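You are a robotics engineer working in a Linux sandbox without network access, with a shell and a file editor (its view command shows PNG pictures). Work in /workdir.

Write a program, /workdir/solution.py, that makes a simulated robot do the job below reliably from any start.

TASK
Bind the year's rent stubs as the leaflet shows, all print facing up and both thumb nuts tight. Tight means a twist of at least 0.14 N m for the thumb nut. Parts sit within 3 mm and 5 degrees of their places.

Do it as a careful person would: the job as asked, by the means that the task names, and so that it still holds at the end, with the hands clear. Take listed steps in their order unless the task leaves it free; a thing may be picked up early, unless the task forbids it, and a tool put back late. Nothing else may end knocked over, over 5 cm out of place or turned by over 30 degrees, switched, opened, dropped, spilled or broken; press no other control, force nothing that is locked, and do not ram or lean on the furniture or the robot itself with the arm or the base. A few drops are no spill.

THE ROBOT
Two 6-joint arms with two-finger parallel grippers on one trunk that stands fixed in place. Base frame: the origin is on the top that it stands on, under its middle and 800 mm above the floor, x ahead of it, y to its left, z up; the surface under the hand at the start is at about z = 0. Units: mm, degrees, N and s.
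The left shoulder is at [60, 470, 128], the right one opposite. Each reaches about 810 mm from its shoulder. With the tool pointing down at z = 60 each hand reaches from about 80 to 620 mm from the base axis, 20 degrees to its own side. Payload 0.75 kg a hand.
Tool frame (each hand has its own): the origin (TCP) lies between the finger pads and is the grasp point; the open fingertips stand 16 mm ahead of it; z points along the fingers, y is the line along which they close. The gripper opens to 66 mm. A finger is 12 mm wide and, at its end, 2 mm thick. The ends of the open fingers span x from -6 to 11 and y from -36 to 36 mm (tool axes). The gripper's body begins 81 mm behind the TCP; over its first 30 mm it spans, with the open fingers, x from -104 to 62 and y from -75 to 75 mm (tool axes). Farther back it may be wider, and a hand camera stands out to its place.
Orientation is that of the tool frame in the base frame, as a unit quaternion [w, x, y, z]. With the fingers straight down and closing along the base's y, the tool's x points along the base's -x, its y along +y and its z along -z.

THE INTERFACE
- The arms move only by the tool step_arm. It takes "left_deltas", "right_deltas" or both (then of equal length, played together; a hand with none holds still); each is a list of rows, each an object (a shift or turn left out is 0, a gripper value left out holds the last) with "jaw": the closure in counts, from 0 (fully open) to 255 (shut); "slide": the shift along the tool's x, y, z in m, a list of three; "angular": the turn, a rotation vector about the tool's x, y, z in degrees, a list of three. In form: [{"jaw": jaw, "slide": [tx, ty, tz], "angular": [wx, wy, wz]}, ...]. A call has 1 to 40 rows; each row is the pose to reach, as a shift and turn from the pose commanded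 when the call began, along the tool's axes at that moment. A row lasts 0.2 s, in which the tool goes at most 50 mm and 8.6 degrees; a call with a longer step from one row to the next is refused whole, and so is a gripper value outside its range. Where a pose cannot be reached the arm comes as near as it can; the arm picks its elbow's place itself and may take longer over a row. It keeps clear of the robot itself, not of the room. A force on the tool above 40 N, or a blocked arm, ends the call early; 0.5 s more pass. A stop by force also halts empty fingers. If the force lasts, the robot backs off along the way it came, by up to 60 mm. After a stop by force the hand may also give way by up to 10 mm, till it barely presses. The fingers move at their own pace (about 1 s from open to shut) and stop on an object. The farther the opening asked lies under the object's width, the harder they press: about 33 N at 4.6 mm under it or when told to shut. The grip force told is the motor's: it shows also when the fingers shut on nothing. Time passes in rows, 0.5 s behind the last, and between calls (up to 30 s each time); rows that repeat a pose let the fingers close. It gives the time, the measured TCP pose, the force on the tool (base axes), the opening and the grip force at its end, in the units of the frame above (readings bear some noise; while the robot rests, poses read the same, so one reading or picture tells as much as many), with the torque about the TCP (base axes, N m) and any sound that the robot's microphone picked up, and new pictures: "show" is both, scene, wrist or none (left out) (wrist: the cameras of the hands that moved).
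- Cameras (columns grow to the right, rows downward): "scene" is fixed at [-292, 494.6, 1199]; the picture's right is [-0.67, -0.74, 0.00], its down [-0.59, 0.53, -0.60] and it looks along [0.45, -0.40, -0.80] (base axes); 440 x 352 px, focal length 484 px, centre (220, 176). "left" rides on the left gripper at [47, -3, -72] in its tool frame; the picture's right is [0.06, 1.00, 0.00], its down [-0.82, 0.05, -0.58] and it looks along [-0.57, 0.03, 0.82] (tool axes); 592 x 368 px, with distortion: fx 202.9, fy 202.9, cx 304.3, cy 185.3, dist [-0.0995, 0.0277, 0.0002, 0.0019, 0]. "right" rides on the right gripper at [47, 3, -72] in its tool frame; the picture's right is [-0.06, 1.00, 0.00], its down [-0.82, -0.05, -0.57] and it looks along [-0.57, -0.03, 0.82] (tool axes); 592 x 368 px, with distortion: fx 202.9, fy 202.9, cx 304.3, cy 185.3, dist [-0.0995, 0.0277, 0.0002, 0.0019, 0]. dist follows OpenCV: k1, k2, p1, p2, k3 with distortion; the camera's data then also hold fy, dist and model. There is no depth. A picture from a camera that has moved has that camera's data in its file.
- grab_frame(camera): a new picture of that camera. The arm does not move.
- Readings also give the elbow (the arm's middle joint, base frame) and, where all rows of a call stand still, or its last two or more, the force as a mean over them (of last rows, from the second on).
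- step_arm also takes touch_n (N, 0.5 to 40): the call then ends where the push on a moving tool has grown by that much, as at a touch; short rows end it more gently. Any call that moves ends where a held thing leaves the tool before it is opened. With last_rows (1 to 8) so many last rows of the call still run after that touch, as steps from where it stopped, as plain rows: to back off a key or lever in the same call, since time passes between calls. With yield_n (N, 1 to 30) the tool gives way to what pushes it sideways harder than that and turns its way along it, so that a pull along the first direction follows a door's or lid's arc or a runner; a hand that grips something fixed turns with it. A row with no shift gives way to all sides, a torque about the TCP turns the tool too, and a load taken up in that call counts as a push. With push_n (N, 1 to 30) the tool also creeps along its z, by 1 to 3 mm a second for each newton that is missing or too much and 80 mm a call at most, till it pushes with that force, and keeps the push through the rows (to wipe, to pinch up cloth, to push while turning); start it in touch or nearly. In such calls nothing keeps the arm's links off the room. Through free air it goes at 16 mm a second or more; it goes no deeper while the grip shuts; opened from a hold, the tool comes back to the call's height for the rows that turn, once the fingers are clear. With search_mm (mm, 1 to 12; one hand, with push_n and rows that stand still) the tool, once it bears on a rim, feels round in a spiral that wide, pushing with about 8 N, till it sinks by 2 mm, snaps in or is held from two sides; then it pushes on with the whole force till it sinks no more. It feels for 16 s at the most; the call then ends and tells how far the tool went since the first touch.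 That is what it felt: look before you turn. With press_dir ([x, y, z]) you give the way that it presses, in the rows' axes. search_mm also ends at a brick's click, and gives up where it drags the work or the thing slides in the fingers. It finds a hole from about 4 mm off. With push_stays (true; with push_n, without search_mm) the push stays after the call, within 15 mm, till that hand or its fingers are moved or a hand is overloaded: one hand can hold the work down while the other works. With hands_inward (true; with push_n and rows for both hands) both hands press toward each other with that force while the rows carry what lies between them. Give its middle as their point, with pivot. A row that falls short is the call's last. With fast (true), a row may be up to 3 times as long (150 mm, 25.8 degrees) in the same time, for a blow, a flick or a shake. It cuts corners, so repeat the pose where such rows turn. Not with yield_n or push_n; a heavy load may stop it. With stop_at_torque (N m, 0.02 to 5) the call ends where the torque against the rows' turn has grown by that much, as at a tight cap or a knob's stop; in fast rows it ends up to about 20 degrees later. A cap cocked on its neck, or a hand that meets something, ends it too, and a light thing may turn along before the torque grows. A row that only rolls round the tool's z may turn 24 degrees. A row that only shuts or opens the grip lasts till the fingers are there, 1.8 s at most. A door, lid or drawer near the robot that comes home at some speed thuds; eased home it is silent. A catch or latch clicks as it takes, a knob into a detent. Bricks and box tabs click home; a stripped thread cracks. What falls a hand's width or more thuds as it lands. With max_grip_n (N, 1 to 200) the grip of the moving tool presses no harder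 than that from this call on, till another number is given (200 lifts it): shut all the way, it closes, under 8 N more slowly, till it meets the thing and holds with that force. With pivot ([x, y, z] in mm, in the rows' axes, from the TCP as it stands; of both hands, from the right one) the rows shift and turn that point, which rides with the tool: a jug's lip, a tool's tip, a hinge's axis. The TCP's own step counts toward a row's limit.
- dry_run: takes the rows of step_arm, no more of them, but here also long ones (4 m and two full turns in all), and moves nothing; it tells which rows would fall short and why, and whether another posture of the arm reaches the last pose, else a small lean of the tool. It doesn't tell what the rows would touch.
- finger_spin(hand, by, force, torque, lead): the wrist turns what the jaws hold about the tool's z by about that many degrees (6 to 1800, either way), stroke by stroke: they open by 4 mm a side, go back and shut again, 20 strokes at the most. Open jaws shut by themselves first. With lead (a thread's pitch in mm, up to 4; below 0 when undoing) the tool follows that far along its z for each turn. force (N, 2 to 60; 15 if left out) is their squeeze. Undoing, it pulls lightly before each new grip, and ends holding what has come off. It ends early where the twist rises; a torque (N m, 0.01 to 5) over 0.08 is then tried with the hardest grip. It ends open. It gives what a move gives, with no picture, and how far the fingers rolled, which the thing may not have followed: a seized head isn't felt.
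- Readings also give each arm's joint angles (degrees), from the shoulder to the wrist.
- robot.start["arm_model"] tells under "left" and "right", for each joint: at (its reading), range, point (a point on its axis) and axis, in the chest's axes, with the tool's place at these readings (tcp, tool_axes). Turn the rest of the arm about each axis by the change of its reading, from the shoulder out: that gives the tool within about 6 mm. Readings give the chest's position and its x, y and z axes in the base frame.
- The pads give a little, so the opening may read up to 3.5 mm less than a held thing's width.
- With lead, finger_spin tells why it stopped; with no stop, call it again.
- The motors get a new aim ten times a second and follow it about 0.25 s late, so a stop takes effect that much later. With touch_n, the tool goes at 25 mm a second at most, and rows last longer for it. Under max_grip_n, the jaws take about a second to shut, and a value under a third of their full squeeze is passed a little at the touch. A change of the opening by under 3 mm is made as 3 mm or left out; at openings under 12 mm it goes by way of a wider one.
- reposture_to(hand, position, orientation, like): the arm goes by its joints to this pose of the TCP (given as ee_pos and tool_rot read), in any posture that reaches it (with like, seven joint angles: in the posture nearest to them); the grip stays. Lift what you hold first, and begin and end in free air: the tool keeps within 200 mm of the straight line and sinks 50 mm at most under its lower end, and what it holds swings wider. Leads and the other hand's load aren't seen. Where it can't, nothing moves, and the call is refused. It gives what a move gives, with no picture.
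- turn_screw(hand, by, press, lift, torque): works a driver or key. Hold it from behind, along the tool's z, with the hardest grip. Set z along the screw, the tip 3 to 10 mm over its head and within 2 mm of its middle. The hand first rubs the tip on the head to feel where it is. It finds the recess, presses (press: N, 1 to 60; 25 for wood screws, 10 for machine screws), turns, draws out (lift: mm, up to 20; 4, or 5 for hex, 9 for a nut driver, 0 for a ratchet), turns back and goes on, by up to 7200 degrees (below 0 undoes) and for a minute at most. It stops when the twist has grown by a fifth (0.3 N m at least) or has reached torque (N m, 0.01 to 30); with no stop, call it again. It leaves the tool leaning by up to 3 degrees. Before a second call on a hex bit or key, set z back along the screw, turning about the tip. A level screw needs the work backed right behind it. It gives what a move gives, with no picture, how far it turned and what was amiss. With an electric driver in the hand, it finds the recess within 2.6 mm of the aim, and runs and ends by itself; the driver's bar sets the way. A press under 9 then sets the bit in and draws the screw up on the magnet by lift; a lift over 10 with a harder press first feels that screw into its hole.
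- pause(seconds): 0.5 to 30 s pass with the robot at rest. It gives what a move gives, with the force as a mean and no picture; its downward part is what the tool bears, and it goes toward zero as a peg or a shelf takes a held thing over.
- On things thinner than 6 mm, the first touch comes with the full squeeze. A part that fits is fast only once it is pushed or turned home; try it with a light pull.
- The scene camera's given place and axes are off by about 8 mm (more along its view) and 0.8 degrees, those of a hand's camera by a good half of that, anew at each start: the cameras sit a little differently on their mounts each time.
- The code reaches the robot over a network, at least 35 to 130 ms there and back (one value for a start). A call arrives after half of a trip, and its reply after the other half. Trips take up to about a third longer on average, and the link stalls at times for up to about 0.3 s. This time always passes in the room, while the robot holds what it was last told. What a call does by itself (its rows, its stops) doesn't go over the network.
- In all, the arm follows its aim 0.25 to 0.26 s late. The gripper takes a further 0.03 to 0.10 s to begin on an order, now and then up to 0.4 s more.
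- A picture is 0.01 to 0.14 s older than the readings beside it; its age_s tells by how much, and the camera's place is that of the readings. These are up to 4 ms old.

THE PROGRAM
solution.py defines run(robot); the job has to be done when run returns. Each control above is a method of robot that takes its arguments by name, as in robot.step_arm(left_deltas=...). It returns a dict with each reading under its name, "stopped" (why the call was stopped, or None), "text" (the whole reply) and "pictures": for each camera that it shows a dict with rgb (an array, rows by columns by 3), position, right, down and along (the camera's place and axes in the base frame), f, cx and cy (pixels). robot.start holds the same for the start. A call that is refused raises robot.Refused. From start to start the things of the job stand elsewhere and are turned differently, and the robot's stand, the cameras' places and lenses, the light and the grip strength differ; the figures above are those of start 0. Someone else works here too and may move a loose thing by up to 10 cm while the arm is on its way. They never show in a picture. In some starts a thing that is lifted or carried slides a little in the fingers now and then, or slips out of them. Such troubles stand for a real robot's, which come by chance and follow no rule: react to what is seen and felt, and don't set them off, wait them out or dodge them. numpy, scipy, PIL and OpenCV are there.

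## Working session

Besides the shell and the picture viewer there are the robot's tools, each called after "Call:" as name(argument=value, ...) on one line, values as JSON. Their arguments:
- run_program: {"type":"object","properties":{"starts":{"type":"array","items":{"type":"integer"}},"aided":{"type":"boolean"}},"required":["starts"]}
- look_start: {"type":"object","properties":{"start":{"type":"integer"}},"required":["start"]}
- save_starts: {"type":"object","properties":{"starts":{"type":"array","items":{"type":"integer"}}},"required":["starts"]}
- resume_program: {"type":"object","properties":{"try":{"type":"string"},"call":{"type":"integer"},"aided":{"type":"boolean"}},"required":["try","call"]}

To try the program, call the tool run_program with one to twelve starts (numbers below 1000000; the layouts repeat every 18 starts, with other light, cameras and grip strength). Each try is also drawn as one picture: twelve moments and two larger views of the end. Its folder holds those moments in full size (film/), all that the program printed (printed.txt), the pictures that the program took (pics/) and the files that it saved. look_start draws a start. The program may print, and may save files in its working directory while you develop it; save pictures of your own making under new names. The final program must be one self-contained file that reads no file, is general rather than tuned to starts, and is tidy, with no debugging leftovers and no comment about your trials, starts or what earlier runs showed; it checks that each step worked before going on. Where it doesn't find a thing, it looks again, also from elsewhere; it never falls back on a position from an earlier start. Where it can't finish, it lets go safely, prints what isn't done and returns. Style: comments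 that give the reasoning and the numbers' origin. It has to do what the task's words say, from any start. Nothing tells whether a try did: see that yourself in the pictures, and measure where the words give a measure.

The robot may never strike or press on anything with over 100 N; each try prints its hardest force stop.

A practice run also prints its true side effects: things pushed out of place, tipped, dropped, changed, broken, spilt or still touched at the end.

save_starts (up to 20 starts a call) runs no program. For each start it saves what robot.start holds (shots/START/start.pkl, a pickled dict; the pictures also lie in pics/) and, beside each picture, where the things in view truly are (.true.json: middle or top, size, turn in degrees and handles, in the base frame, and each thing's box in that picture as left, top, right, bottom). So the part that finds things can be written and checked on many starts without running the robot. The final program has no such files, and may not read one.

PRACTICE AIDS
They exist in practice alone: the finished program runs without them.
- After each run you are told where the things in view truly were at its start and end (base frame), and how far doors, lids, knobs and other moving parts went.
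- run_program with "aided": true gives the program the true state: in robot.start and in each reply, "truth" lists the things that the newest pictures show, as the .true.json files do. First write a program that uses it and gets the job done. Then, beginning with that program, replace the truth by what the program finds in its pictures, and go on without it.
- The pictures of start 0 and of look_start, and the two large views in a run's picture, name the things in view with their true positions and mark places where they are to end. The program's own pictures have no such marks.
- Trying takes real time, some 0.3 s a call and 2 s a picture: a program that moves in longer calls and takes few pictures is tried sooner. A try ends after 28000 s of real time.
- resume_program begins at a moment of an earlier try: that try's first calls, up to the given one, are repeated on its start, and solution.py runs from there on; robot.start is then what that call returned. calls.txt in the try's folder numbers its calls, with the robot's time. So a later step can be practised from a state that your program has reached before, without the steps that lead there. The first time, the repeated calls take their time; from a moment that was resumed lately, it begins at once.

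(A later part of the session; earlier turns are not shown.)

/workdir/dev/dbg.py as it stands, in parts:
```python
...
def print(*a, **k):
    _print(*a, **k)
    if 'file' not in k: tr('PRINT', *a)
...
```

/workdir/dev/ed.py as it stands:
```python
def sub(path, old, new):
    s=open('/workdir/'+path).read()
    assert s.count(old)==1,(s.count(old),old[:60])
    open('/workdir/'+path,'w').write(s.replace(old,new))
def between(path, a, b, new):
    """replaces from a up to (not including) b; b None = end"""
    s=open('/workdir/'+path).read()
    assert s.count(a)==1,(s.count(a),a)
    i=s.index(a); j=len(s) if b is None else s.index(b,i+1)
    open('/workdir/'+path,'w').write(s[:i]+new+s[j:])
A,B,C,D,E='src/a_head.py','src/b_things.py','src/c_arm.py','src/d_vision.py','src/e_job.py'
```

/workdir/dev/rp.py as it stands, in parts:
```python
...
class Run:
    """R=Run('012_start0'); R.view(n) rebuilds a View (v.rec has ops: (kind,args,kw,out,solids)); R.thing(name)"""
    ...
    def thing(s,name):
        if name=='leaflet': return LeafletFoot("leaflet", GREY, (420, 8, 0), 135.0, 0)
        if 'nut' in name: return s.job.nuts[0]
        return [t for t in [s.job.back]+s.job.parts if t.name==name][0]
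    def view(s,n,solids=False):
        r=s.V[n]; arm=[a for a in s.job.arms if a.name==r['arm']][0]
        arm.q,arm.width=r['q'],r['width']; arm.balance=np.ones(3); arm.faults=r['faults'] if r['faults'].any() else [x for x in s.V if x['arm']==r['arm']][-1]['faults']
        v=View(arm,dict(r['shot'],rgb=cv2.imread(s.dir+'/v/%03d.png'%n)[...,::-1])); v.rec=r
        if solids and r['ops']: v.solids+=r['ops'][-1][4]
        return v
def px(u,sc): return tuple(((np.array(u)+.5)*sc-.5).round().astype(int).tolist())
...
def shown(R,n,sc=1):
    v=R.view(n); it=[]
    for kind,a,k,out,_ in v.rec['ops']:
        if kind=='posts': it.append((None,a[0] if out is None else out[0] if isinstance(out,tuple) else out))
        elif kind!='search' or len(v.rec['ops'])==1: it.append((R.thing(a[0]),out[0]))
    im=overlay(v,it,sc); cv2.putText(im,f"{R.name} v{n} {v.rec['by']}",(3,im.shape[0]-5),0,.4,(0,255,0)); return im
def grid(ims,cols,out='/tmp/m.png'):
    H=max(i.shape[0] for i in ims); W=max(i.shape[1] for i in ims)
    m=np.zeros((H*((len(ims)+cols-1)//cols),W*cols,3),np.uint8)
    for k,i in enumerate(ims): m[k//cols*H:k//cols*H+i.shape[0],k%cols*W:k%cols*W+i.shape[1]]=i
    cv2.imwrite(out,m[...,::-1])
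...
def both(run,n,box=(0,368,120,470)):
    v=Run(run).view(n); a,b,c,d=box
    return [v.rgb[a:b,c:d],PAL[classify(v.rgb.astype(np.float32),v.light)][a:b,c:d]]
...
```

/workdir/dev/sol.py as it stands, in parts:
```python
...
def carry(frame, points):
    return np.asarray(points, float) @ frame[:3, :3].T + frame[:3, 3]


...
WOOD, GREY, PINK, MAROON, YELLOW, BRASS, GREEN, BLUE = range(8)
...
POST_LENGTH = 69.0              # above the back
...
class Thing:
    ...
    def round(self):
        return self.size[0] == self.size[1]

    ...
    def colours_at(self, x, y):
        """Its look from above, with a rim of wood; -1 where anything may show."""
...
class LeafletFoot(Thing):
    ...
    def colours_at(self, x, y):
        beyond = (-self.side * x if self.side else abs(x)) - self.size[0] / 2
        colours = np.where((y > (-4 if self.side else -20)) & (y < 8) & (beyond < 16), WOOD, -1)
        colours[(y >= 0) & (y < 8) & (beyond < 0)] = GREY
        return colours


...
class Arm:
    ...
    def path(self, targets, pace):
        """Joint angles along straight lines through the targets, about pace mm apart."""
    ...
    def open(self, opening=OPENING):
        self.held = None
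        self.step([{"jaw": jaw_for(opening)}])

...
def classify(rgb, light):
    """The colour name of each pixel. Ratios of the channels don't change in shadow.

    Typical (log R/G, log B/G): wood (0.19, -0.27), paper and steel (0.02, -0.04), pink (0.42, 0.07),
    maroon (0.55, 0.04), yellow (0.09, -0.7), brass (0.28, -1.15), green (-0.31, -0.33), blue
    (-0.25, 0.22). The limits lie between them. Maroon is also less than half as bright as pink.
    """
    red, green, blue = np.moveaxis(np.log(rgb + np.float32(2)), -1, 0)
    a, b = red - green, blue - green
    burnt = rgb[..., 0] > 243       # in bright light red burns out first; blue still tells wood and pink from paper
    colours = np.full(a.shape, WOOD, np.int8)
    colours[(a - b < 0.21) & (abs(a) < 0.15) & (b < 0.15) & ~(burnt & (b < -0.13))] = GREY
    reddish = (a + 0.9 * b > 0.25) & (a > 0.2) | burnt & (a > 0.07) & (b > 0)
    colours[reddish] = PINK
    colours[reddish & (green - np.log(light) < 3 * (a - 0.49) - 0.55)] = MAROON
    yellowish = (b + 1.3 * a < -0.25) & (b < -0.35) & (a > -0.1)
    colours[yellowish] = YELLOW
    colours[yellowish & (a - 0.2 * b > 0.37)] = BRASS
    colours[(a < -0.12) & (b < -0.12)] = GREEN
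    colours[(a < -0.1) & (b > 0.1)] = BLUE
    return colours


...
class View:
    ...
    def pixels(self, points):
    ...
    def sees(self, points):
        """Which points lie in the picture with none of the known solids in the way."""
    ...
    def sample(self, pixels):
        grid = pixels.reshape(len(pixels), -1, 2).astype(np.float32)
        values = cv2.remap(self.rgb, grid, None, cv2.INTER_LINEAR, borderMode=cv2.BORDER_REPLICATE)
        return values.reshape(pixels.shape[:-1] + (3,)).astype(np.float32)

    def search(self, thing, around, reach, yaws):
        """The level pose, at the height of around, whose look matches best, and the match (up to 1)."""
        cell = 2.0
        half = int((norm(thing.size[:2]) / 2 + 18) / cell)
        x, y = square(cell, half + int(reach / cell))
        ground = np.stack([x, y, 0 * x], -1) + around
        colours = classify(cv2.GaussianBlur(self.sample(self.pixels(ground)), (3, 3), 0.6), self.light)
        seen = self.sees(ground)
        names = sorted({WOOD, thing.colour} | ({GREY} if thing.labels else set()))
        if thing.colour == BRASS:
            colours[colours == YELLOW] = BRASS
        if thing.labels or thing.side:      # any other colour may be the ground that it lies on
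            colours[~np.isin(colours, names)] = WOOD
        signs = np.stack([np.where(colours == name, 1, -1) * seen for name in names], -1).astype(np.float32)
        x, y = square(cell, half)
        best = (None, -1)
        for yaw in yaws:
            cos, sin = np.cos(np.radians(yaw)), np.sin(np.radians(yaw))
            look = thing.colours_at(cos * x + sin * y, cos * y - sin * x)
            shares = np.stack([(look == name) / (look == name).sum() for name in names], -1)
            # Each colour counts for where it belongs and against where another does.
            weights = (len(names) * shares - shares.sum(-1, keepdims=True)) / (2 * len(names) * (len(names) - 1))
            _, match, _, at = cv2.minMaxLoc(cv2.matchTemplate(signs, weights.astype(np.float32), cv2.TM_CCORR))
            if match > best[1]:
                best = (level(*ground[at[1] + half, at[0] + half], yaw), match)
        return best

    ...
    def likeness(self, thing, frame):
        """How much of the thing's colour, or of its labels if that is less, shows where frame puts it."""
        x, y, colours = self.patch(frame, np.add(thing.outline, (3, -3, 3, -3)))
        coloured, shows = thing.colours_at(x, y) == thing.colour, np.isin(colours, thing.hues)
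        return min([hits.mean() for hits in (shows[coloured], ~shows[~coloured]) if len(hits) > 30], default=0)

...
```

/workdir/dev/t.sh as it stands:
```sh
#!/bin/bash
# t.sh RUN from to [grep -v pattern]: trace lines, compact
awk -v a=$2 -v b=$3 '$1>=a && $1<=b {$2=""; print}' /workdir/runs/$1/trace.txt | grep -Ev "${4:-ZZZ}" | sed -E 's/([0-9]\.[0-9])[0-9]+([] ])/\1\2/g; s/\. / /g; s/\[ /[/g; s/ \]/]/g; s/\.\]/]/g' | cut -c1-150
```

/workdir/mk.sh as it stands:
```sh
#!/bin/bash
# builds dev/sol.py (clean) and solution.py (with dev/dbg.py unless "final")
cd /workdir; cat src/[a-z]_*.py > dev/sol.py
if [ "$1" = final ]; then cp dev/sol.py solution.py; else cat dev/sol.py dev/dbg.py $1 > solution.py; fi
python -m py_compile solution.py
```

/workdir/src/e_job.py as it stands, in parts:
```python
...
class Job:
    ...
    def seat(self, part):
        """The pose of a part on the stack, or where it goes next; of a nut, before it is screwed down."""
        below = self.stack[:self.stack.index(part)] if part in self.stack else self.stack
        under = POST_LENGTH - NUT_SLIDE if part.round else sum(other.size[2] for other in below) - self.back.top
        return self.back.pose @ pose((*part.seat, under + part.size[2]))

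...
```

```bash
cd /workdir && dev/t.sh 043_start43 295 335 "ZZ" | cut -c1-120; cat > /tmp/a.py <<'E'
import sys; sys.path.insert(0,'dev')
from rp import *
R=Run('043_start43')
ns=[v['n'] for v in R.V if 'confirm' in v['by'] and v['call']>290]; print(ns)
grid([shown(R,n,1) for n in [67,68,70]+ns],3)
E
python /tmp/a.py
```

```text
296  move r [134 -118 30] err [-0.8 0.1 -0.2 0.0 -0.1 -0.0] F [1.1, 1.4, 3.7] w 61.9
297  move r [134 -119 26] err [-0.3 0.3 -0.2 0.0 0.1 -0.0] F [-0.6, 1.7, 2.7] w 61.9
298  move r [134 -119 24] err [-0.2 0.4 -0.0 0.2 0.1 0.0] F [0.1, 0.7, 3.8] w 61.9
299  move r [135 -119 22] err [-0.4 0.7 -0.2 0.1 0.1 0.0] F [1.0, 0.1, 2.5] w 61.9
300  move r [135 -119 21] err [-0.5 0.4 -0.0 0.2 -0.0 0.1] F [-0.4, 0.9, 3.1] w 61.9
301  shut 51.5 9.9
302  move r [135 -119 51] err [0.8 0.4 -1.8 -0.1 0.0 -0.0] F [0.2, -0.2, -4.8] w 51.5
303  v79 fit blue divider z 41.4 d [0 0.2 -0.0 0.1 0.2 -0.0] share 0.57
303  == thread ['right', 'blue divider', <itertools.cycle object at 0x7f0f44aa4fc0>]
304  move r [149 -88 113] err [0.6 1.1 1.1 0.3 0.0 0.0] F [-0.8, 1.3, 3.0] w 51.5
305  v80 fit blue divider z 104.7 d [-0.0 0.0 0.0 -0.1 -0.3 -0.0] share 0.78
305  v80 posts [1.2 0.2 -0.0] [0.5 0.6]
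306  move r [206 -21 91] err [-1.2 0.8 0.7 0.2 0.2 0.1] F [1.1, 2.1, 4.3] w 51.5
307  move r [206 -21 90] err [-0.4 0.5 -0.3 0.0 0.1 0.0] F [0.9, 1.8, 2.1] w 51.5
308  move r [206 -21 82] err [0.3 -0.2 -1.3 0.0 -0.1 -0.2] F [1.9, 4.3, 2.3] w 51.5
309  v81 fit blue divider z 71.0 d [-0.0 -0.0 -0.2 0.4 0.1 -0.0] share 0.95
309  SUNK blue divider 5.4
310  move r [206 -21 74] err [-0.7 -0.2 1.2 0.3 -0.0 0.0] F [-2.3, -6.4, 3.0] w 51.5
312  move r [205 -21 120] err [-0.6 -0.3 -3.3 -0.3 0.2 0.0] F [0.3, -0.3, -5.1] w 60.3
313  move r [221 -32 115] err [1.3 -0.4 -4.2 -0.6 0.3 -0.0] F [1.2, 5.2, 1.4] w 66.0
314  v82 posts [-0.2 -0.5 0] [0.3 0.6]
315  move r [221 -32 115] err [0.2 -0.7 -0.2 -0.1 -0.0 0.0] F [1.6, 2.4, 2.1] w 66.0
316  v83 posts [0.2 -0.3 -0.1] [0.5 0.5]
316  INPLACE blue divider 0
316  == find ['right', 'blue divider']
317  move r [186 -32 220] err [-0.8 -0.1 -0.2 0.1 -0.0 0.0] F [0.6, 4.0, -1.3] w 66.0
318  v84 search blue divider [205.1 -31.9 -90] match 0.44
318  v84 search blue divider [284.0 -190.0 96] match 0.27
319  move r [210 -200 220] err [-1.4 0.3 0.4 0.0 -0.1 0.0] F [2.5, 6.1, 3.9] w 66.0
320  v85 search blue divider [205.1 -31.9 -90] match 0.43
320  v85 search blue divider [308 -356 96] match 0.27
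321  move r [320 -200 220] err [-0.1 -0.8 1.6 0.2 -0.3 -0.1] F [-5.2, -5.2, -4.4] w 66.0
322  v86 search blue divider [219.1 -7.9 -96] match 0.18
322  v86 search blue divider [420 -360 96] match 0.27
323  move r [250 -40 220] err [0.5 -0.6 0.9 0.0 0.1 -0.0] F [-4.7, -10.9, -4.7] w 66.0
324  v87 search blue divider [205.1 -31.9 -90] match 0.44
324  v87 search blue divider [350 -200 96] match 0.27
325  move r [260 -340 220] err [-0.6 0.5 -0.7 0.2 -0.2 -0.0] F [3.9, 3.1, 2.8] w 66.0
326  v88 search blue divider [213.1 -43.9 -96] match 0.19
326  v88 search blue divider [358 -496 96] match 0.27
327  move r [140 -160 220] err [0.6 -0.3 -0.6 -0.2 0.0 -0.0] F [-1.2, -6.8, -3.8] w 66.0
328  v89 search blue divider [203.1 -31.9 -90] match 0.30
328  v89 search blue divider [240 -320 96] match 0.27
328  == take ['right', 'blue divider']
328  == find ['right', 'blue divider']
329  move r [210 -200 220] err [0.1 -0.3 -1.0 0.0 -0.0 -0.1] F [2.2, 5.6, 2.8] w 66.0
330  v90 search blue divider [205.1 -31.9 -90] match 0.43
330  v90 search blue divider [308 -356 96] match 0.27
331  move r [320 -200 220] err [-0.4 0.1 1.0 0.0 -0.0 0.1] F [-5.9, -5.2, -3.8] w 66.0
332  v91 search blue divider [217.1 -7.9 -96] match 0.17
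332  v91 search blue divider [420 -358 96] match 0.27
333  move r [250 -40 220] err [1.1 -0.4 0.8 -0.1 0.1 0.1] F [-5.0, -11.0, -5.6] w 66.0
334  v92 search blue divider [205.1 -31.9 -90] match 0.44
334  v92 search blue divider [350 -198 96] match 0.27
335  move r [260 -340 220] err [1.2 0.5 -0.7 0.0 -0.1 0.0] F [3.4, 4.0, 1.9] w 66.0
[82, 83]
```

View /tmp/m.png

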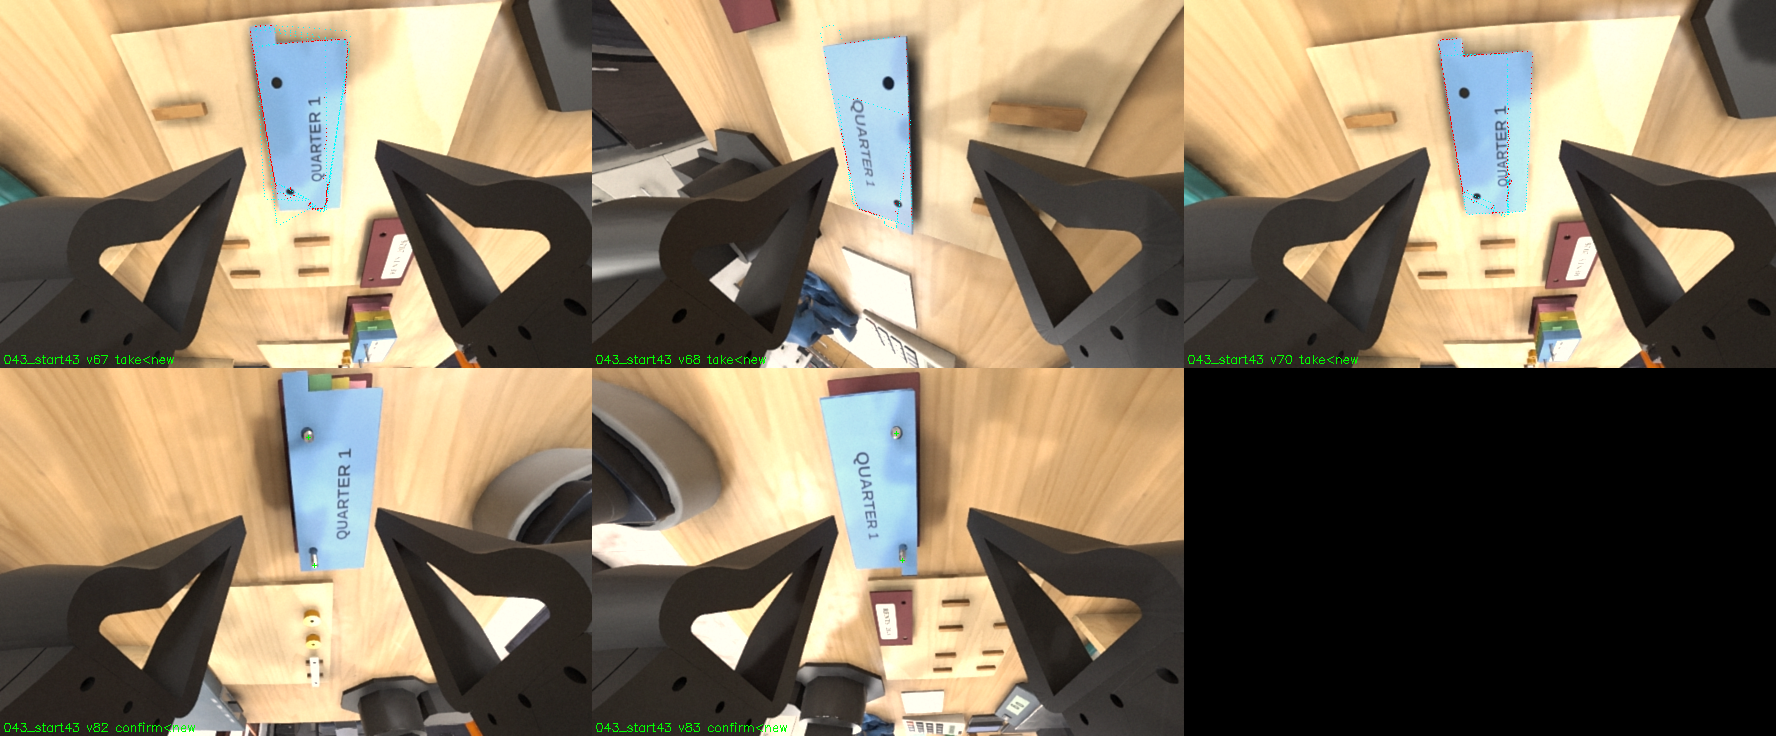

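```bash
cd /workdir && cat > /tmp/a.py <<'E'
import sys; sys.path.insert(0,'dev')
from rp import *
R=Run('043_start43')
ims=[]
for n in (67,82,83,20): ims+=both('043_start43',n)
grid(ims,4)
v=R.view(82)
for x,y in ((340,50),(330,70),(320,150),(360,60),(200,60),(250,260)):
    c=v.rgb[y-2:y+3,x-2:x+3].reshape(-1,3).mean(0); l=np.log(c+2); print(c,l[0]-l[1],l[2]-l[1])
st=list(R.S.values())[-1]; arms=pickle.loads(st[2])[0]; print([a['balance'] for a in arms])
E
python /tmp/a.py
```

```text
[159.52 200.88 241.68] -0.22798569724427864 0.18324121789799097
[147.16 190.16 234.96] -0.25330880302105374 0.2095629921878155
[167.4  205.92 241.68] -0.2048906081152806 0.15870249881361698
[162.   202.28 241.72] -0.2196251739552446 0.17652842360085064
[235.04 184.92 126.32] 0.2375481854330843 -0.3761535737140207
[254.96 226.2  176.48] 0.11869799333042153 -0.2457458873036984
[array([1.07, 1.  , 0.95]), array([1.04, 1.  , 0.95])]
```

View /tmp/m.png

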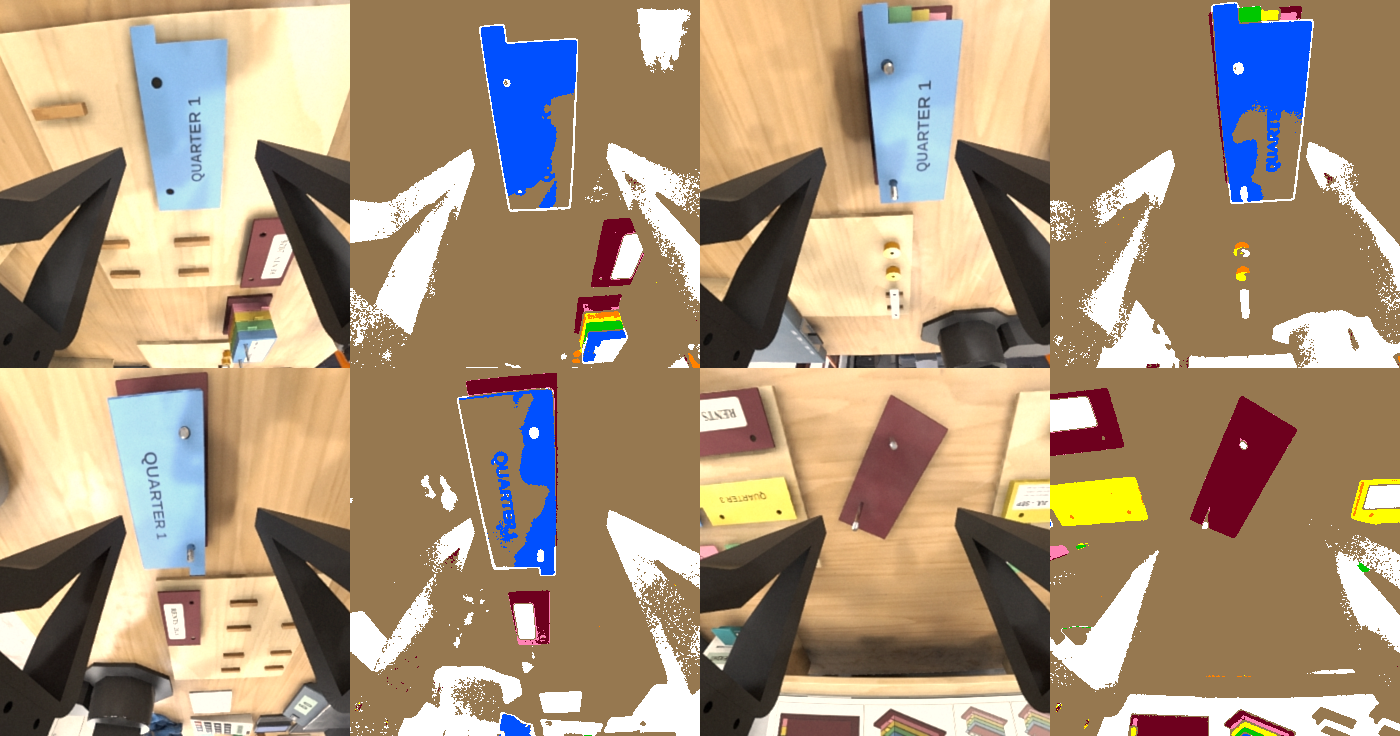

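```bash
cd /workdir && cat dev/cf.py | head -40; cat > dev/ex.py <<'E'
"""likeness of each part in confirm views under changed exposure"""
import sys,glob,os; sys.path.insert(0,'dev')
from rp import *
gains=[.6,.8,1,1.1,1.2,1.3]
res={}; bright=[]
for d in sorted(glob.glob('runs/0[34]*')):
    if d<'runs/037' or not os.path.exists(d+'/log.pkl'): continue
    R=Run(d[5:])
    if not R.S: continue
    bal={a['name']:a['balance'] for a in pickle.loads(list(R.S.values())[-1][2])[0]}
    last={}
    for r in R.V:
        if r['by'].startswith('confirm'): last[r['stack']]=r
    L={'left':[],'right':[]}
    for k,r in last.items():
        j=R.job; j.stack=([j.back]+j.parts)[:k]; j.back.pose=r['back']; part=j.stack[-1]; look=j.bound_bar if part is j.bar else part
        v=R.view(r['n']); rgb=v.rgb.copy(); light=v.light; L[r['arm']].append(light)
        for g in gains:
            b=bal[r['arm']]; v.rgb=np.ascontiguousarray((np.minimum(rgb/b*g,255)*b).clip(0,255),np.uint8); v.light=min(light*g,257)
            res.setdefault(part.name,{}).setdefault(g,[]).append((v.likeness(look,j.seat(part)),d[5:],r['n']))
    bright.append((d[5:],[int(np.max(x)) for x in L.values() if x]))
for n,x in res.items():
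    print('%-18s'%n,' | '.join('%.2f %2d'%(min(x[g])[0],sum(a[0]<.75 for a in x[g])) for g in gains),len(x[1]),min(x[1])[1:],min(x[1.2])[1:])
if len(sys.argv)>1: print(sorted(sum([b for _,b in bright],[])))
E
python dev/ex.py 1
```

```text
import sys,glob; sys.path.insert(0,'/workdir/dev')
from rp import *
for d in sorted(sum((glob.glob('/workdir/runs/%s*/log.pkl'%a) for a in sys.argv[1:]),[])):
    R=Run(d.split('/')[3]); out=[]
    for n,x in enumerate(R.V):
        if not x['by'].startswith(('confirm','in_place')): continue
        job=R.job; k=x['stack']; job.stack=([job.back]+job.parts)[:k]; part=job.stack[-1]
        if part.round: continue
        job.back.pose=x['back']; v=R.view(n); seat=job.seat(part); look=job.bound_bar if part is job.bar else part
        f,s=v.fit(replace(look,strict=True),seat,(3,3,3,0.5,2,2),NEAR)
        h=carry(inv(seat)@f,part.holes)[:,2]+part.size[2]
        out.append('%.1f/%.1f:%d'%(*h,min(9,s*10)))
    print(R.name[:3],R.name[9:].rjust(3),' '.join(o.rjust(11) for o in out),flush=True)
pink stub block    0.88  0 | 0.88  0 | 0.90  0 | 0.92  0 | 0.89  0 | 0.81  0 34 ('043_start29', 32) ('042_start36', 32)
pink divider       0.26  3 | 0.26  3 | 0.99  0 | 0.38  1 | 0.16  6 | 0.09 15 33 ('039_start101', 36) ('039_start101', 36)
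yellow stub block  0.89  0 | 0.89  0 | 0.89  0 | 0.90  0 | 0.90  0 | 0.87  0 32 ('037_start18', 48) ('037_start35', 42)
yellow divider     0.99  0 | 0.99  0 | 0.99  0 | 0.94  0 | 0.49  1 | 0.33  6 32 ('042_start44', 47) ('039_start101', 48)
green stub block   0.81  0 | 0.81  0 | 0.81  0 | 0.81  0 | 0.81  0 | 0.81  0 32 ('039_start25', 53) ('039_start25', 53)
green divider      0.99  0 | 0.99  0 | 0.99  0 | 0.99  0 | 0.48  3 | 0.22  9 31 ('042_start48', 58) ('043_start43', 60)
blue stub block    0.89  0 | 0.88  0 | 0.89  0 | 0.89  0 | 0.77  0 | 0.40  5 31 ('039_start101', 68) ('039_start112', 71)
blue divider       0.42  1 | 0.39  1 | 0.39  1 | 0.22  4 | 0.11 11 | 0.06 20 31 ('043_start43', 83) ('043_start43', 83)
cover              0.87  0 | 0.87  0 | 0.87  0 | 0.87  0 | 0.87  0 | 0.87  0 30 ('037_start30', 76) ('037_start30', 76)
clamp bar          1.00  0 | 1.00  0 | 1.00  0 | 1.00  0 | 1.00  0 | 1.00  0 30 ('042_start32', 87) ('037_start18', 95)
right thumb nut    0.93  0 | 0.93  0 | 0.93  0 | 0.93  0 | 0.93  0 | 0.93  0 28 ('042_start32', 97) ('042_start32', 97)
left thumb nut     0.93  0 | 0.93  0 | 0.93  0 | 0.93  0 | 0.93  0 | 0.93  0 28 ('037_start30', 102) ('037_start30', 102)
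[123, 124, 126, 128, 129, 134, 136, 137, 137, 137, 138, 138, 139, 139, 139, 142, 143, 143, 144, 144, 149, 151, 151, 152, 152, 152, 153, 154, 155, 155, 156, 156, 158, 158, 158, 159, 159, 161, 161, 161, 162, 163, 163, 163, 164, 167, 167, 168, 168, 169, 169, 170, 170, 173, 174, 175, 177, 177, 177, 178, 182, 184, 188, 198, 200, 200, 205]
```

```bash
cd /workdir && cat > dev/col.py <<'E'
"""collects colour samples (raw) by class from confirm and hover views"""
import sys,glob,os; sys.path.insert(0,'dev')
from rp import *
S=[]; B=[]
for d in sorted(glob.glob('runs/0[34]*')):
    if d<'runs/037' or not os.path.exists(d+'/log.pkl'): continue
    R=Run(d[5:])
    if not R.S: continue
    bal={a['name']:a['balance'] for a in pickle.loads(list(R.S.values())[-1][2])[0]}; B+=list(bal.values())
    last={}
    for r in R.V:
        if r['by'].startswith('confirm'): last[r['stack']]=r
    items=[]
    for k,r in last.items():
        j=R.job; j.stack=([j.back]+j.parts)[:k]; j.back.pose=r['back']; items.append((r,j.stack[-1],j.seat(j.stack[-1]),0))
    for r in R.V:
        if r['by'].startswith('take'):
            f=[o for o in r['ops'] if o[0]=='fit' and o[3][1]>.9]
            if f: items.append((r,R.thing(f[-1][1][0]),f[-1][3][0],1))
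    for r,part,frame,loose in items:
        v=R.view(r['n']); x0,x1,y0,y1=part.outline
        x,y=np.mgrid[x0-12:x1+12:2.5,y0-12:y1+12:2.5]
        c=part.colours_at(x,y); ok=np.ones(c.shape,bool)
        for dx,dy in product((-2.5,2.5),repeat=2): ok&=part.colours_at(x+dx,y+dy)==c
        pts=carry(frame,np.stack([x,y,0*x],-1)); ok&=v.sees(pts); rgb=v.sample(v.pixels(pts))
        for k in set(c[ok])-{-1}-(set() if loose else {WOOD}):
            S.append((int(k),part.name,d[5:],r['n'],rgb[ok&(c==k)],bal[r['arm']],v.light))
        if not loose and not part.round:
            x,y=np.mgrid[-50:50:5,-90:90:5]; pts=carry(r['back'],np.stack([x,y,0*x-6],-1)); ok=(abs(y)>62)&v.sees(pts)
            S.append((0,'desk',d[5:],r['n'],v.sample(v.pixels(pts))[ok],bal[r['arm']],v.light))
pickle.dump(S,open('/tmp/col.pkl','wb')); print(np.percentile(B,[0,10,50,90,100],axis=0))
for k in range(8):
    X=np.concatenate([s[4] for s in S if s[0]==k]); Y=X[X.max(1)<228]; l=np.log(Y+2)
    print(k,len(X),'a',np.percentile(l[:,0]-l[:,1],[2,50,98]),'b',np.percentile(l[:,2]-l[:,1],[2,50,98]),'top',np.percentile(X,99.5,axis=0))
E
python dev/col.py
```

```text
[[0.94 1.   0.9 ]
 [0.97 1.   0.95]
 [1.01 1.   1.  ]
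 [1.07 1.   1.04]
 [1.1  1.   1.1 ]]
0 135855 a [0.1  0.19 0.28] b [-0.41 -0.29 -0.13] top [255. 246. 209.]
1 163968 a [0.01 0.03 0.07] b [-0.11 -0.04  0.  ] top [255. 255. 255.]
2 88407 a [0.28 0.4  0.49] b [0.   0.07 0.11] top [255. 224. 240.]
3 28680 a [0.23 0.55 0.63] b [-0.06  0.    0.06] top [153.61 143.   139.61]
4 78558 a [0.09 0.14 0.2 ] b [-0.97 -0.79 -0.44] top [255. 255. 159.]
5 3540 a [0.24 0.33 0.58] b [-1.85 -1.21 -0.41] top [232.  179.3  65. ]
6 83742 a [-0.35 -0.29 -0.2 ] b [-0.41 -0.33 -0.24] top [197. 251. 186.]
7 75765 a [-0.32 -0.26 -0.13] b [0.13 0.23 0.29] top [183. 226. 255.]
```

```bash
cd /workdir && grep -n "classify" src/*.py dev/*.py | grep -v "dev/sol.py" | cut -c1-140; cat > /tmp/b.py <<'E'
import sys; sys.path.insert(0,'dev')
from rp import *
S=pickle.load(open('/tmp/col.pkl','rb'))
print(sorted({(round(s[5][0],2),round(s[5][2],2)) for s in S})[::3])
def new(rgb, light, balance):
    red, green, blue = np.moveaxis(np.log(rgb + np.float32(2)), -1, 0)
    a, b = red - green, blue - green
    red_burnt, green_burnt, blue_burnt = np.moveaxis(rgb > (243,238,243) * balance.clip(None, 1), -1, 0)
    colours = np.full(a.shape, WOOD, np.int8)
    colours[(a - b < 0.21) & (abs(a) < 0.15) & (b < 0.15) & ~(red_burnt & (b < -0.13))] = GREY
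    reddish = (a + 0.9 * b > 0.25) & (a > 0.2) | red_burnt & ~green_burnt & ((b > 0) | blue_burnt)
    colours[reddish] = PINK
    colours[reddish & (green - np.log(light) < 3 * (a - 0.49) - 0.55)] = MAROON
    yellowish = (b + 1.3 * a < -0.25) & (b < -0.35) & (a > -0.1)
    colours[yellowish] = YELLOW
    colours[yellowish & (a - 0.2 * b > 0.37)] = BRASS
    colours[(a < -0.12) & (b < -0.12)] = GREEN
    colours[(a < -0.1) & ((b > 0.1)|blue_burnt)] = BLUE
    return colours
for name,f in (('old',lambda r,l,b:classify(r,l)),('new',new)):
    print(name)
    for k in (0,1,2,4,6,7):
        row=[]
        for g in (1,1.05,1.1,1.2):
            acc=[]
            for s in S:
                if s[0]!=k or len(s[4])<20: continue
                b=s[5]; c=f((np.minimum(s[4]/b*g,255)*b).clip(0,255),min(s[6]*g,257),b)
                acc.append((np.isin(c,{2:(2,3),4:(4,5)}.get(k,k)).mean(),s[2],s[3],s[1],np.bincount(c[c!=k],minlength=8).argmax()))
            acc.sort(); row.append('%.2f %3d'%(acc[0][0],sum(a[0]<.8 for a in acc)))
            if g==1: w=acc[:2]
        print(k,len(acc),' | '.join(row),[(a[1][4:],a[2],a[3][:8],int(a[4])) for a in w])
E
python /tmp/b.py
```

```text
src/d_vision.py:4:def classify(rgb, light):
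src/d_vision.py:89:        colours = classify(cv2.GaussianBlur(self.sample(self.pixels(ground)), (3, 3), 0.6), self.light)
src/d_vision.py:127:        inside = np.isin(classify(profile, self.light), thing.hues)
src/d_vision.py:198:        return x[seen], y[seen], classify(self.sample(self.pixels(points)), self.light)[seen]
dev/nuttilt.py:3:import sol; old=sol.classify
dev/nuttilt.py:8:sol.classify=cl
dev/rp.py:60:    return [v.rgb[a:b,c:d],PAL[classify(v.rgb.astype(np.float32),v.light)][a:b,c:d]]
[(np.float64(0.94), np.float64(1.04)), (np.float64(0.97), np.float64(1.03)), (np.float64(0.98), np.float64(0.99)), (np.float64(0.98), np.float64(1.1)), (np.float64(0.99), np.float64(1.03)), (np.float64(1.0), np.float64(1.01)), (np.float64(1.01), np.float64(0.97)), (np.float64(1.01), np.float64(1.01)), (np.float64(1.01), np.float64(1.04)), (np.float64(1.02), np.float64(0.98)), (np.float64(1.03), np.float64(0.98)), (np.float64(1.04), np.float64(0.96)), (np.float64(1.05), np.float64(0.95)), (np.float64(1.06), np.float64(0.96)), (np.float64(1.08), np.float64(0.95)), (np.float64(1.1), np.float64(0.9))]
old
0 778 0.42  43 | 0.42  44 | 0.42  49 | 0.42  67 [('start33', 30, 'pink stu', 1), ('start33', 31, 'pink stu', 1)]
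1 433 0.88   0 | 0.81   0 | 0.82   0 | 0.88   0 [('start25', 53, 'green st', 6), ('start21', 42, 'yellow s', 0)]
2 177 0.94   0 | 0.61   1 | 0.40   3 | 0.16  10 [('start41', 32, 'pink stu', 0), ('start29', 32, 'pink stu', 0)]
4 134 0.95   0 | 0.95   0 | 0.91   0 | 0.50   2 [('start25', 47, 'yellow s', 0), ('start36', 44, 'yellow s', 0)]
6 152 0.95   0 | 0.95   0 | 0.95   0 | 0.50   3 [('start25', 63, 'green st', 1), ('start33', 57, 'green st', 1)]
7 129 0.40   1 | 0.31   3 | 0.24  11 | 0.12  29 [('start43', 83, 'blue div', 0), ('start19', 80, 'blue stu', 1)]
new
0 778 0.42  43 | 0.42  44 | 0.42  48 | 0.42  64 [('start33', 30, 'pink stu', 1), ('start33', 31, 'pink stu', 1)]
1 433 0.83   0 | 0.81   0 | 0.82   0 | 0.88   0 [('start21', 42, 'yellow s', 0), ('start25', 53, 'green st', 6)]
2 177 0.94   0 | 0.61   1 | 0.40   3 | 0.16   9 [('start41', 32, 'pink stu', 0), ('start29', 32, 'pink stu', 0)]
4 134 0.95   0 | 0.95   0 | 0.91   0 | 0.50   2 [('start25', 47, 'yellow s', 0), ('start36', 44, 'yellow s', 0)]
6 152 0.95   0 | 0.95   0 | 0.95   0 | 0.50   3 [('start25', 63, 'green st', 1), ('start33', 57, 'green st', 1)]
7 129 0.92   0 | 0.92   0 | 0.92   0 | 0.92   0 [('start19', 80, 'blue stu', 1), ('start25', 77, 'blue stu', 1)]
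```

```bash
cd /workdir && sed -i 's/| red_burnt & ~green_burnt & ((b > 0) | blue_burnt)/| red_burnt \& ((b > 0.02) | ~green_burnt \& (a>0.04)\& ((b>0)|blue_burnt))/; s/^print(sorted.*//; s/for name,f in ((.old.,lambda r,l,b:classify(r,l)),(.new.,new))/for name,f in (("new",new),)/' /tmp/b.py && cat >> /tmp/b.py <<'E'
for k in (2,4,6):
  print(sorted([(int(np.percentile(s[4][:,1],80)),s[2][9:],np.percentile(s[4],80,axis=0).round().tolist(),s[5].round(2).tolist()) for s in S if s[0]==k and len(s[4])>20])[-3:])
E
python /tmp/b.py | cut -c1-260
```

```text
new
0 778 0.42  43 | 0.42  44 | 0.42  48 | 0.42  64 [('start33', 30, 'pink stu', 1), ('start33', 31, 'pink stu', 1)]
1 433 0.88   0 | 0.81   0 | 0.82   0 | 0.88   0 [('start25', 53, 'green st', 6), ('start21', 42, 'yellow s', 0)]
2 177 0.94   0 | 0.94   0 | 0.66   1 | 0.28   5 [('start41', 32, 'pink stu', 0), ('start29', 32, 'pink stu', 0)]
4 134 0.95   0 | 0.95   0 | 0.91   0 | 0.50   2 [('start25', 47, 'yellow s', 0), ('start36', 44, 'yellow s', 0)]
6 152 0.95   0 | 0.95   0 | 0.95   0 | 0.50   3 [('start25', 63, 'green st', 1), ('start33', 57, 'green st', 1)]
7 129 0.92   0 | 0.92   0 | 0.92   0 | 0.92   0 [('start19', 80, 'blue stu', 1), ('start25', 77, 'blue stu', 1)]
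[(216, '26', [255.0, 216.0, 228.0], [1.04, 1.0, 1.02]), (218, '101', [255.0, 218.0, 235.0], [1.01, 1.0, 1.01]), (229, '101', [255.0, 229.0, 247.0], [1.01, 1.0, 1.01])]
[(255, '27', [255.0, 255.0, 129.0], [1.03, 1.0, 0.98]), (255, '35', [255.0, 255.0, 134.0], [1.06, 1.0, 0.96]), (255, '43', [255.0, 255.0, 145.0], [1.04, 1.0, 0.95])]
[(247, '42', [193.0, 247.0, 184.0], [1.0, 1.0, 1.01]), (249, '44', [195.0, 249.0, 186.0], [0.98, 1.0, 1.0]), (253, '43', [197.0, 253.0, 185.0], [1.04, 1.0, 0.95])]
```

```bash
cd /workdir && cat > /tmp/e.py <<'E'
import sys; sys.path.insert(0,'dev')
from ed import *
sub(D,"def classify(rgb, light):","def classify(rgb, light, balance):")
sub(D,'''    burnt = rgb[..., 0] > 243       # in bright light red burns out first; blue still tells wood and pink from paper
''','''    # In bright light a colour's strongest channel burns out; the other two still tell it from paper.
    red_burnt, _, blue_burnt = np.moveaxis(rgb > 243 * np.minimum(balance, 1), -1, 0)
''')
sub(D,"~(burnt & (b < -0.13))","~(red_burnt & (b < -0.13))")
sub(D,"| burnt & (a > 0.07) & (b > 0)","| red_burnt & ((b > 0.02) | (a > 0.07) & ((b > 0) | blue_burnt))")
sub(D,"colours[(a < -0.1) & (b > 0.1)] = BLUE","colours[(a < -0.1) & ((b > 0.1) | blue_burnt)] = BLUE")
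sub(D,"classify(cv2.GaussianBlur(self.sample(self.pixels(ground)), (3, 3), 0.6), self.light)","self.names(cv2.GaussianBlur(self.sample(self.pixels(ground)), (3, 3), 0.6))".replace('self.names','self.colours'))
sub(D,"classify(profile, self.light)","self.colours(profile)")
sub(D,"classify(self.sample(self.pixels(points)), self.light)","self.colours(self.sample(self.pixels(points)))")
sub(D,'''    def search(self''','''    def colours(self, rgb):
        return classify(rgb, self.light, self.arm.balance)

    def search(self''')
sub('dev/rp.py',"PAL[classify(v.rgb.astype(np.float32),v.light)]","PAL[v.colours(v.rgb.astype(np.float32))]")
sub('dev/rp.py',"; v.rec=r\n","; v.rec=r\n        if s.S: arm.balance=[a.get('balance',np.ones(3)) for a in pickle.loads(list(s.S.values())[-1][2])[0] if a['name']==arm.name][0]\n")
E
python /tmp/e.py && ./mk.sh && awk 'length>120' src/*.py; python dev/ex.py | cut -c1-80 | grep divider
for s in 39 40 41 42; do n=$(grep "thread \['left', 'clamp" runs/043_start$s/trace.txt | head -1| awk '{print $1}'); echo; dev/t.sh 043_start$s $((n+2)) $((n+21)) "search|==" | sed 's/ F .*//; s/clamp bar//' | cut -c1-90 | awk '/SUNK/{n++} {print} n==2{exit}'; done
```

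```text
pink divider       0.26  3 | 0.26  3 | 0.99  0 | 0.65  1 | 0.27  3 | 0.12 10 33 
yellow divider     0.99  0 | 0.99  0 | 0.99  0 | 0.94  0 | 0.49  1 | 0.33  6 32 
green divider      0.99  0 | 0.99  0 | 0.99  0 | 0.99  0 | 0.48  3 | 0.22  9 31 
blue divider       0.42  1 | 0.39  1 | 0.97  0 | 0.97  0 | 0.96  0 | 0.48  1 31 

299  v79 fit  z 103.1 d [0.1 0.1 0.0 -0.0 3.2 0.3] share 0.61
299  v79 fit  z 104.5 d [0.2 0.0 1.4 -0.1 1.4 0.1] share 0.65
299  v79 posts [-0.1 0.0 0.4] [0.7 0.6]
300  move l [220 32 100] err [1.4 -0.0 1.6 0.0 -0.2 0.4]
301  v80 fit  z 93.9 d [-0.2 -0.0 -0.6 -0.0 -0.2 -0.2] share 0.83
302  move l [220 32 91] err [1.1 0.0 1.4 0.0 0.0 0.1]
303  move l [220 32 90] err [1.5 -0.6 1.1 -0.3 -0.0 0.1]
304  move l [220 32 90] err [0.9 0.2 -0.0 0.0 -0.0 0.1]
305  move l [220 32 90] err [0.4 0.6 -0.0 0.1 0.0 0.1]
306  move l [220 32 82] err [0.5 -0.8 4.0 -0.1 0.1 0.1]
307  v81 fit  z 79.6 d [0.1 0.1 0.5 -0.1 0.2 0.1] share 0.80
307  SUNK  -0.6
308  move l [220 32 94] err [-0.5 0.0 -2.7 0.5 -0.0 -0.2]
309  move l [140 80 113] err [-0.0 -0.8 -0.8 0.1 0.1 -0.3]
310  v82 fit  z 104.1 d [0.1 0.1 -1.2 -0.1 1.0 0.2] share 0.65
310  v82 posts [1.2 0.0 -0] [0.7 0.6]
311  move l [219 32 101] err [0.1 -0.6 1.2 0.1 -0.0 -0.1]
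312  v83 fit  z 94.6 d [-0.4 0.0 0.3 0.2 -2.4 -0.4] share 0.81
313  move l [219 32 92] err [0.0 -0.3 2.5 -0.1 -0.0 0.0]
314  move l [219 32 91] err [-0.0 -0.4 2.6 -0.1 -0.1 0.0]
315  move l [219 32 91] err [-0.1 -0.3 1.0 -0.2 -0.0 -0.0]
316  move l [219 32 83] err [0.1 0.4 -0.2 0.1 -0.0 0.1]
317  v84 fit  z 75.4 d [0.2 -0.0 0.6 -0.0 1.1 0.1] share 0.82
317  SUNK  2.7

318  v85 fit  z 102.6 d [0.1 0.2 -0.0 -0 0.7 0.2] share 0.62
318  v85 posts [-0.8 1 0.2] [0.7 0.6]
319  move l [220 23 102] err [0.0 0.3 -0.4 0.2 -0.0 0.2]
320  v86 fit  z 93.7 d [-0.3 -0.1 1.1 -0.1 0.4 -0.3] share 0.71
321  move l [220 22 92] err [0 -0.6 1.0 -0.1 -0.0 0.1]
322  move l [220 22 91] err [0.4 0.0 0.5 0.0 -0.1 0.0]
323  move l [220 22 83] err [0.4 -0.6 3.3 0.0 -0.1 0.0]
324  v87 fit  z 79.2 d [0.1 -0 0.8 -0.1 0.7 0.0] share 0.82
324  SUNK  -0.8
325  move l [220 23 94] err [-0.6 0.2 -3.5 0.4 0.3 -0.0]
326  move l [141 71 113] err [0.4 -0.2 -3.3 0.2 0.1 0.0]
327  v88 fit  z 101.3 d [0.2 0.2 -1.7 0.0 -1.0 0.2] share 0.63
327  v88 posts [0.4 -0.5 0.0] [0.7 0.6]
328  move l [220 24 101] err [-0.4 0.5 0.6 -0.0 0.1 -0.2]
329  v89 fit  z 94.7 d [-0.2 -0.1 1.0 -0.0 0.3 -0.2] share 0.61
330  move l [220 24 91] err [0.0 -0.8 1.3 -0.2 -0.0 -0.1]
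331  move l [220 24 90] err [0.1 -0.9 1.1 -0.1 -0.0 0]
332  move l [220 24 90] err [-0.1 -0.1 0.0 -0.0 -0.0 -0.0]
333  move l [220 24 82] err [-0.0 -0.0 1.2 -0.0 0.1 -0.0]
334  v90 fit  z 77.1 d [0.1 0.0 0.8 -0.2 0.9 0.1] share 0.72
334  SUNK  1.3

330  v80 fit  z 101.3 d [0.4 0.1 1.2 0.2 1.4 0.4] share 0.66
330  v80 posts [-0.8 0.2 -0.3] [0.7 0.6]
331  move l [219 7 100] err [0.7 -1.4 -0.9 0.1 -0.0 -0.0]
332  v81 fit  z 91.3 d [-0.5 -0.2 -0.7 0.0 -0.8 -0.7] share 0.88
333  move l [219 6 92] err [1.4 -0.6 0.9 -0.2 -0.2 -0.1]
334  move l [219 6 91] err [1.1 -0.4 0.6 -0.2 -0.2 0.0]
335  move l [219 6 91] err [-0.0 -0.1 -0.3 -0.0 0.0 0.0]
336  move l [219 6 83] err [0.2 -0.8 3.7 -0.2 0.0 0.0]
337  v82 fit  z 78.8 d [0.0 0.1 0.0 0.0 0.4 0.1] share 0.84
337  SUNK  0.1
338  move l [219 6 94] err [-0.4 0.3 -3.7 0.6 0.0 -0.0]
339  move l [143 60 113] err [-0.3 -0.3 -2.9 0.2 -0.0 -0.1]
340  v83 fit  z 103.2 d [0.5 0.1 0.6 0.0 0.3 0.5] share 0.64
340  v83 posts [1.1 0.8 0.5] [0.7 0.6]
341  move l [219 7 100] err [0.2 -1.1 0.1 0.0 -0.0 -0.0]
342  v84 fit  z 92.3 d [-0.6 -0.2 -0.8 0.1 -1.0 -0.6] share 0.86
343  move l [220 6 92] err [0.6 -0.3 3.1 -0.5 -0.3 0.1]
344  move l [220 6 91] err [-0.5 0.4 1.0 -0.0 0.0 -0.0]
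345  move l [220 6 83] err [0.5 -0.5 -0.4 0.2 0.0 -0.0]
346  v85 fit  z 74.9 d [0.0 0.1 0.3 0.0 0.3 0.1] share 0.84
346  SUNK  3.6

311  v82 fit  z 103.8 d [0.4 0.0 0.6 0.1 1.6 0.4] share 0.59
311  v82 posts [-0.7 -0.0 -0.7] [0.7 0.6]
312  move l [218 37 101] err [-0.8 -0.5 -0.1 0.1 0.0 -0.3]
313  v83 fit  z 92.4 d [-0.9 -0.0 -0.4 -0.1 -1.7 -0.5] share 0.80
314  move l [218 36 92] err [0.2 -0.1 0.9 -0.3 0.0 0.0]
315  move l [218 36 83] err [0.5 -0.8 3.5 -0.4 -0.0 0.1]
316  v84 fit  z 78.6 d [0.2 0.0 0.0 -0.2 -0.7 0.0] share 0.85
316  SUNK  -0.4
317  move l [218 36 95] err [0.1 -2.6 2.3 -0.5 0.0 0.2]
318  move l [150 100 113] err [0.1 -0.8 -1.2 0.3 0.2 0.0]
319  v85 fit  z 103.8 d [0.5 0.0 0.3 0.0 1.0 0.5] share 0.62
319  v85 fit  z 104.8 d [0.5 -0.1 1.3 -0.3 0.0 0.3] share 0.61
319  v85 posts [1.0 -0.2 0.2] [0.7 0.6]
320  move l [218 37 101] err [-1.3 -0.1 0.0 -0.0 -0.0 -0.2]
321  v86 fit  z 92.6 d [-0.5 -0.0 -0.5 0 -1.3 -0.5] share 0.82
322  move l [218 37 92] err [0.4 -1.3 0.9 -0.4 0.0 -0.1]
323  move l [218 37 91] err [0.3 -0.0 -0.4 -0.0 -0 -0.0]
324  move l [218 37 83] err [-0.0 -0.8 1.0 -0.1 -0.0 -0.0]
325  v87 fit  z 76.4 d [-0.1 0.0 0.2 -0.3 -0.0 0.0] share 0.79
325  SUNK  2.5
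```

```bash
cd /workdir && cat > dev/ba.py <<'E'
"""where the held part was (relative to the first aim) at hits and misses"""
import sys,glob,os; sys.path.insert(0,'dev')
from rp import *
name=sys.argv[1]; H=[];M=[]
for d in sorted(glob.glob('runs/0[34]*')):
    if d<'runs/'+sys.argv[2] or not os.path.exists(d+'/log.pkl'): continue
    R=Run(d[5:]); t=[p for p in R.job.parts if p.name==name][0]; first=None; out=[]
    for r in R.V:
        if r['held']==name and 'sunk' in r['by'] or r['held']==name and r['by'].startswith('regard<engage') and d<'runs/040':
            first=r['back'] if first is None else first
            f,s=max([o[3] for o in r['ops'] if o[0]=='fit'],key=lambda x:x[1])
            h=carry(inv(first)@f,t.holes); sunk=POST_LENGTH-h[:,2].max(); e=h.mean(0)[:2]-(t.seat[0],15)
            if sunk>4: H.append(e); out.append('+(%.1f %.1f)'%tuple(e))
            elif sunk<.7: M.append(e); out.append('x(%.1f %.1f)'%tuple(e))
    if out and len(sys.argv)>3: print(d[5:],' '.join(out[:6]))
print(name,len(H),np.mean(H,0),np.std(H,0),len(M),np.median(M,0) if M else '')
E
python dev/ba.py "clamp bar" 042 v; for n in "blue stub block" "yellow stub block" "blue divider" "cover" "right thumb nut" "left thumb nut"; do python dev/ba.py "$n" 037; done
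```

```text
042_start27 +(0.3 -0.4)
042_start31 +(0.9 0.1)
042_start32 +(0.7 0.4)
042_start36 +(-0.2 0.8)
042_start44 x(1.0 0.7) x(-0.4 0.2) x(-2.2 -0.1) x(1.6 0.4) x(2.4 1.9) x(-2.6 -1.0)
042_start48 +(0.9 0.0)
042_start51 +(0.4 1.1)
042_start53 +(0.4 0.8)
043_start29 +(-0.6 0.4)
043_start37 +(0.2 0.5)
043_start38 +(-0.0 -0.4)
043_start39 x(1.1 0.5) +(-0.2 -0.4)
043_start40 x(0.8 0.4) +(-1.2 -0.5)
043_start41 x(1.0 0.3) +(1.0 1.3)
043_start42 x(1.2 0.6) +(0.4 0.3)
clamp bar 15 [0.08 0.31] [0.74 0.55] 15 [0.96 0.37]
blue stub block 29 [0.1  0.18] [0.44 0.41] 1 [ 0.84 -0.12]
yellow stub block 30 [-0.03  0.09] [0.52 0.47] 2 [0.5 0.2]
blue divider 28 [ 0.23 -0.15] [0.81 0.47] 5 [-0.42  0.91]
cover 28 [0.   0.01] [0.64 0.55] 5 [-0.76  0.38]
right thumb nut 30 [0.69 0.13] [1.05 0.53] 9 [0.17 0.38]
left thumb nut 28 [0.2  0.21] [1.73 0.46] 14 [-0.3   0.29]
```

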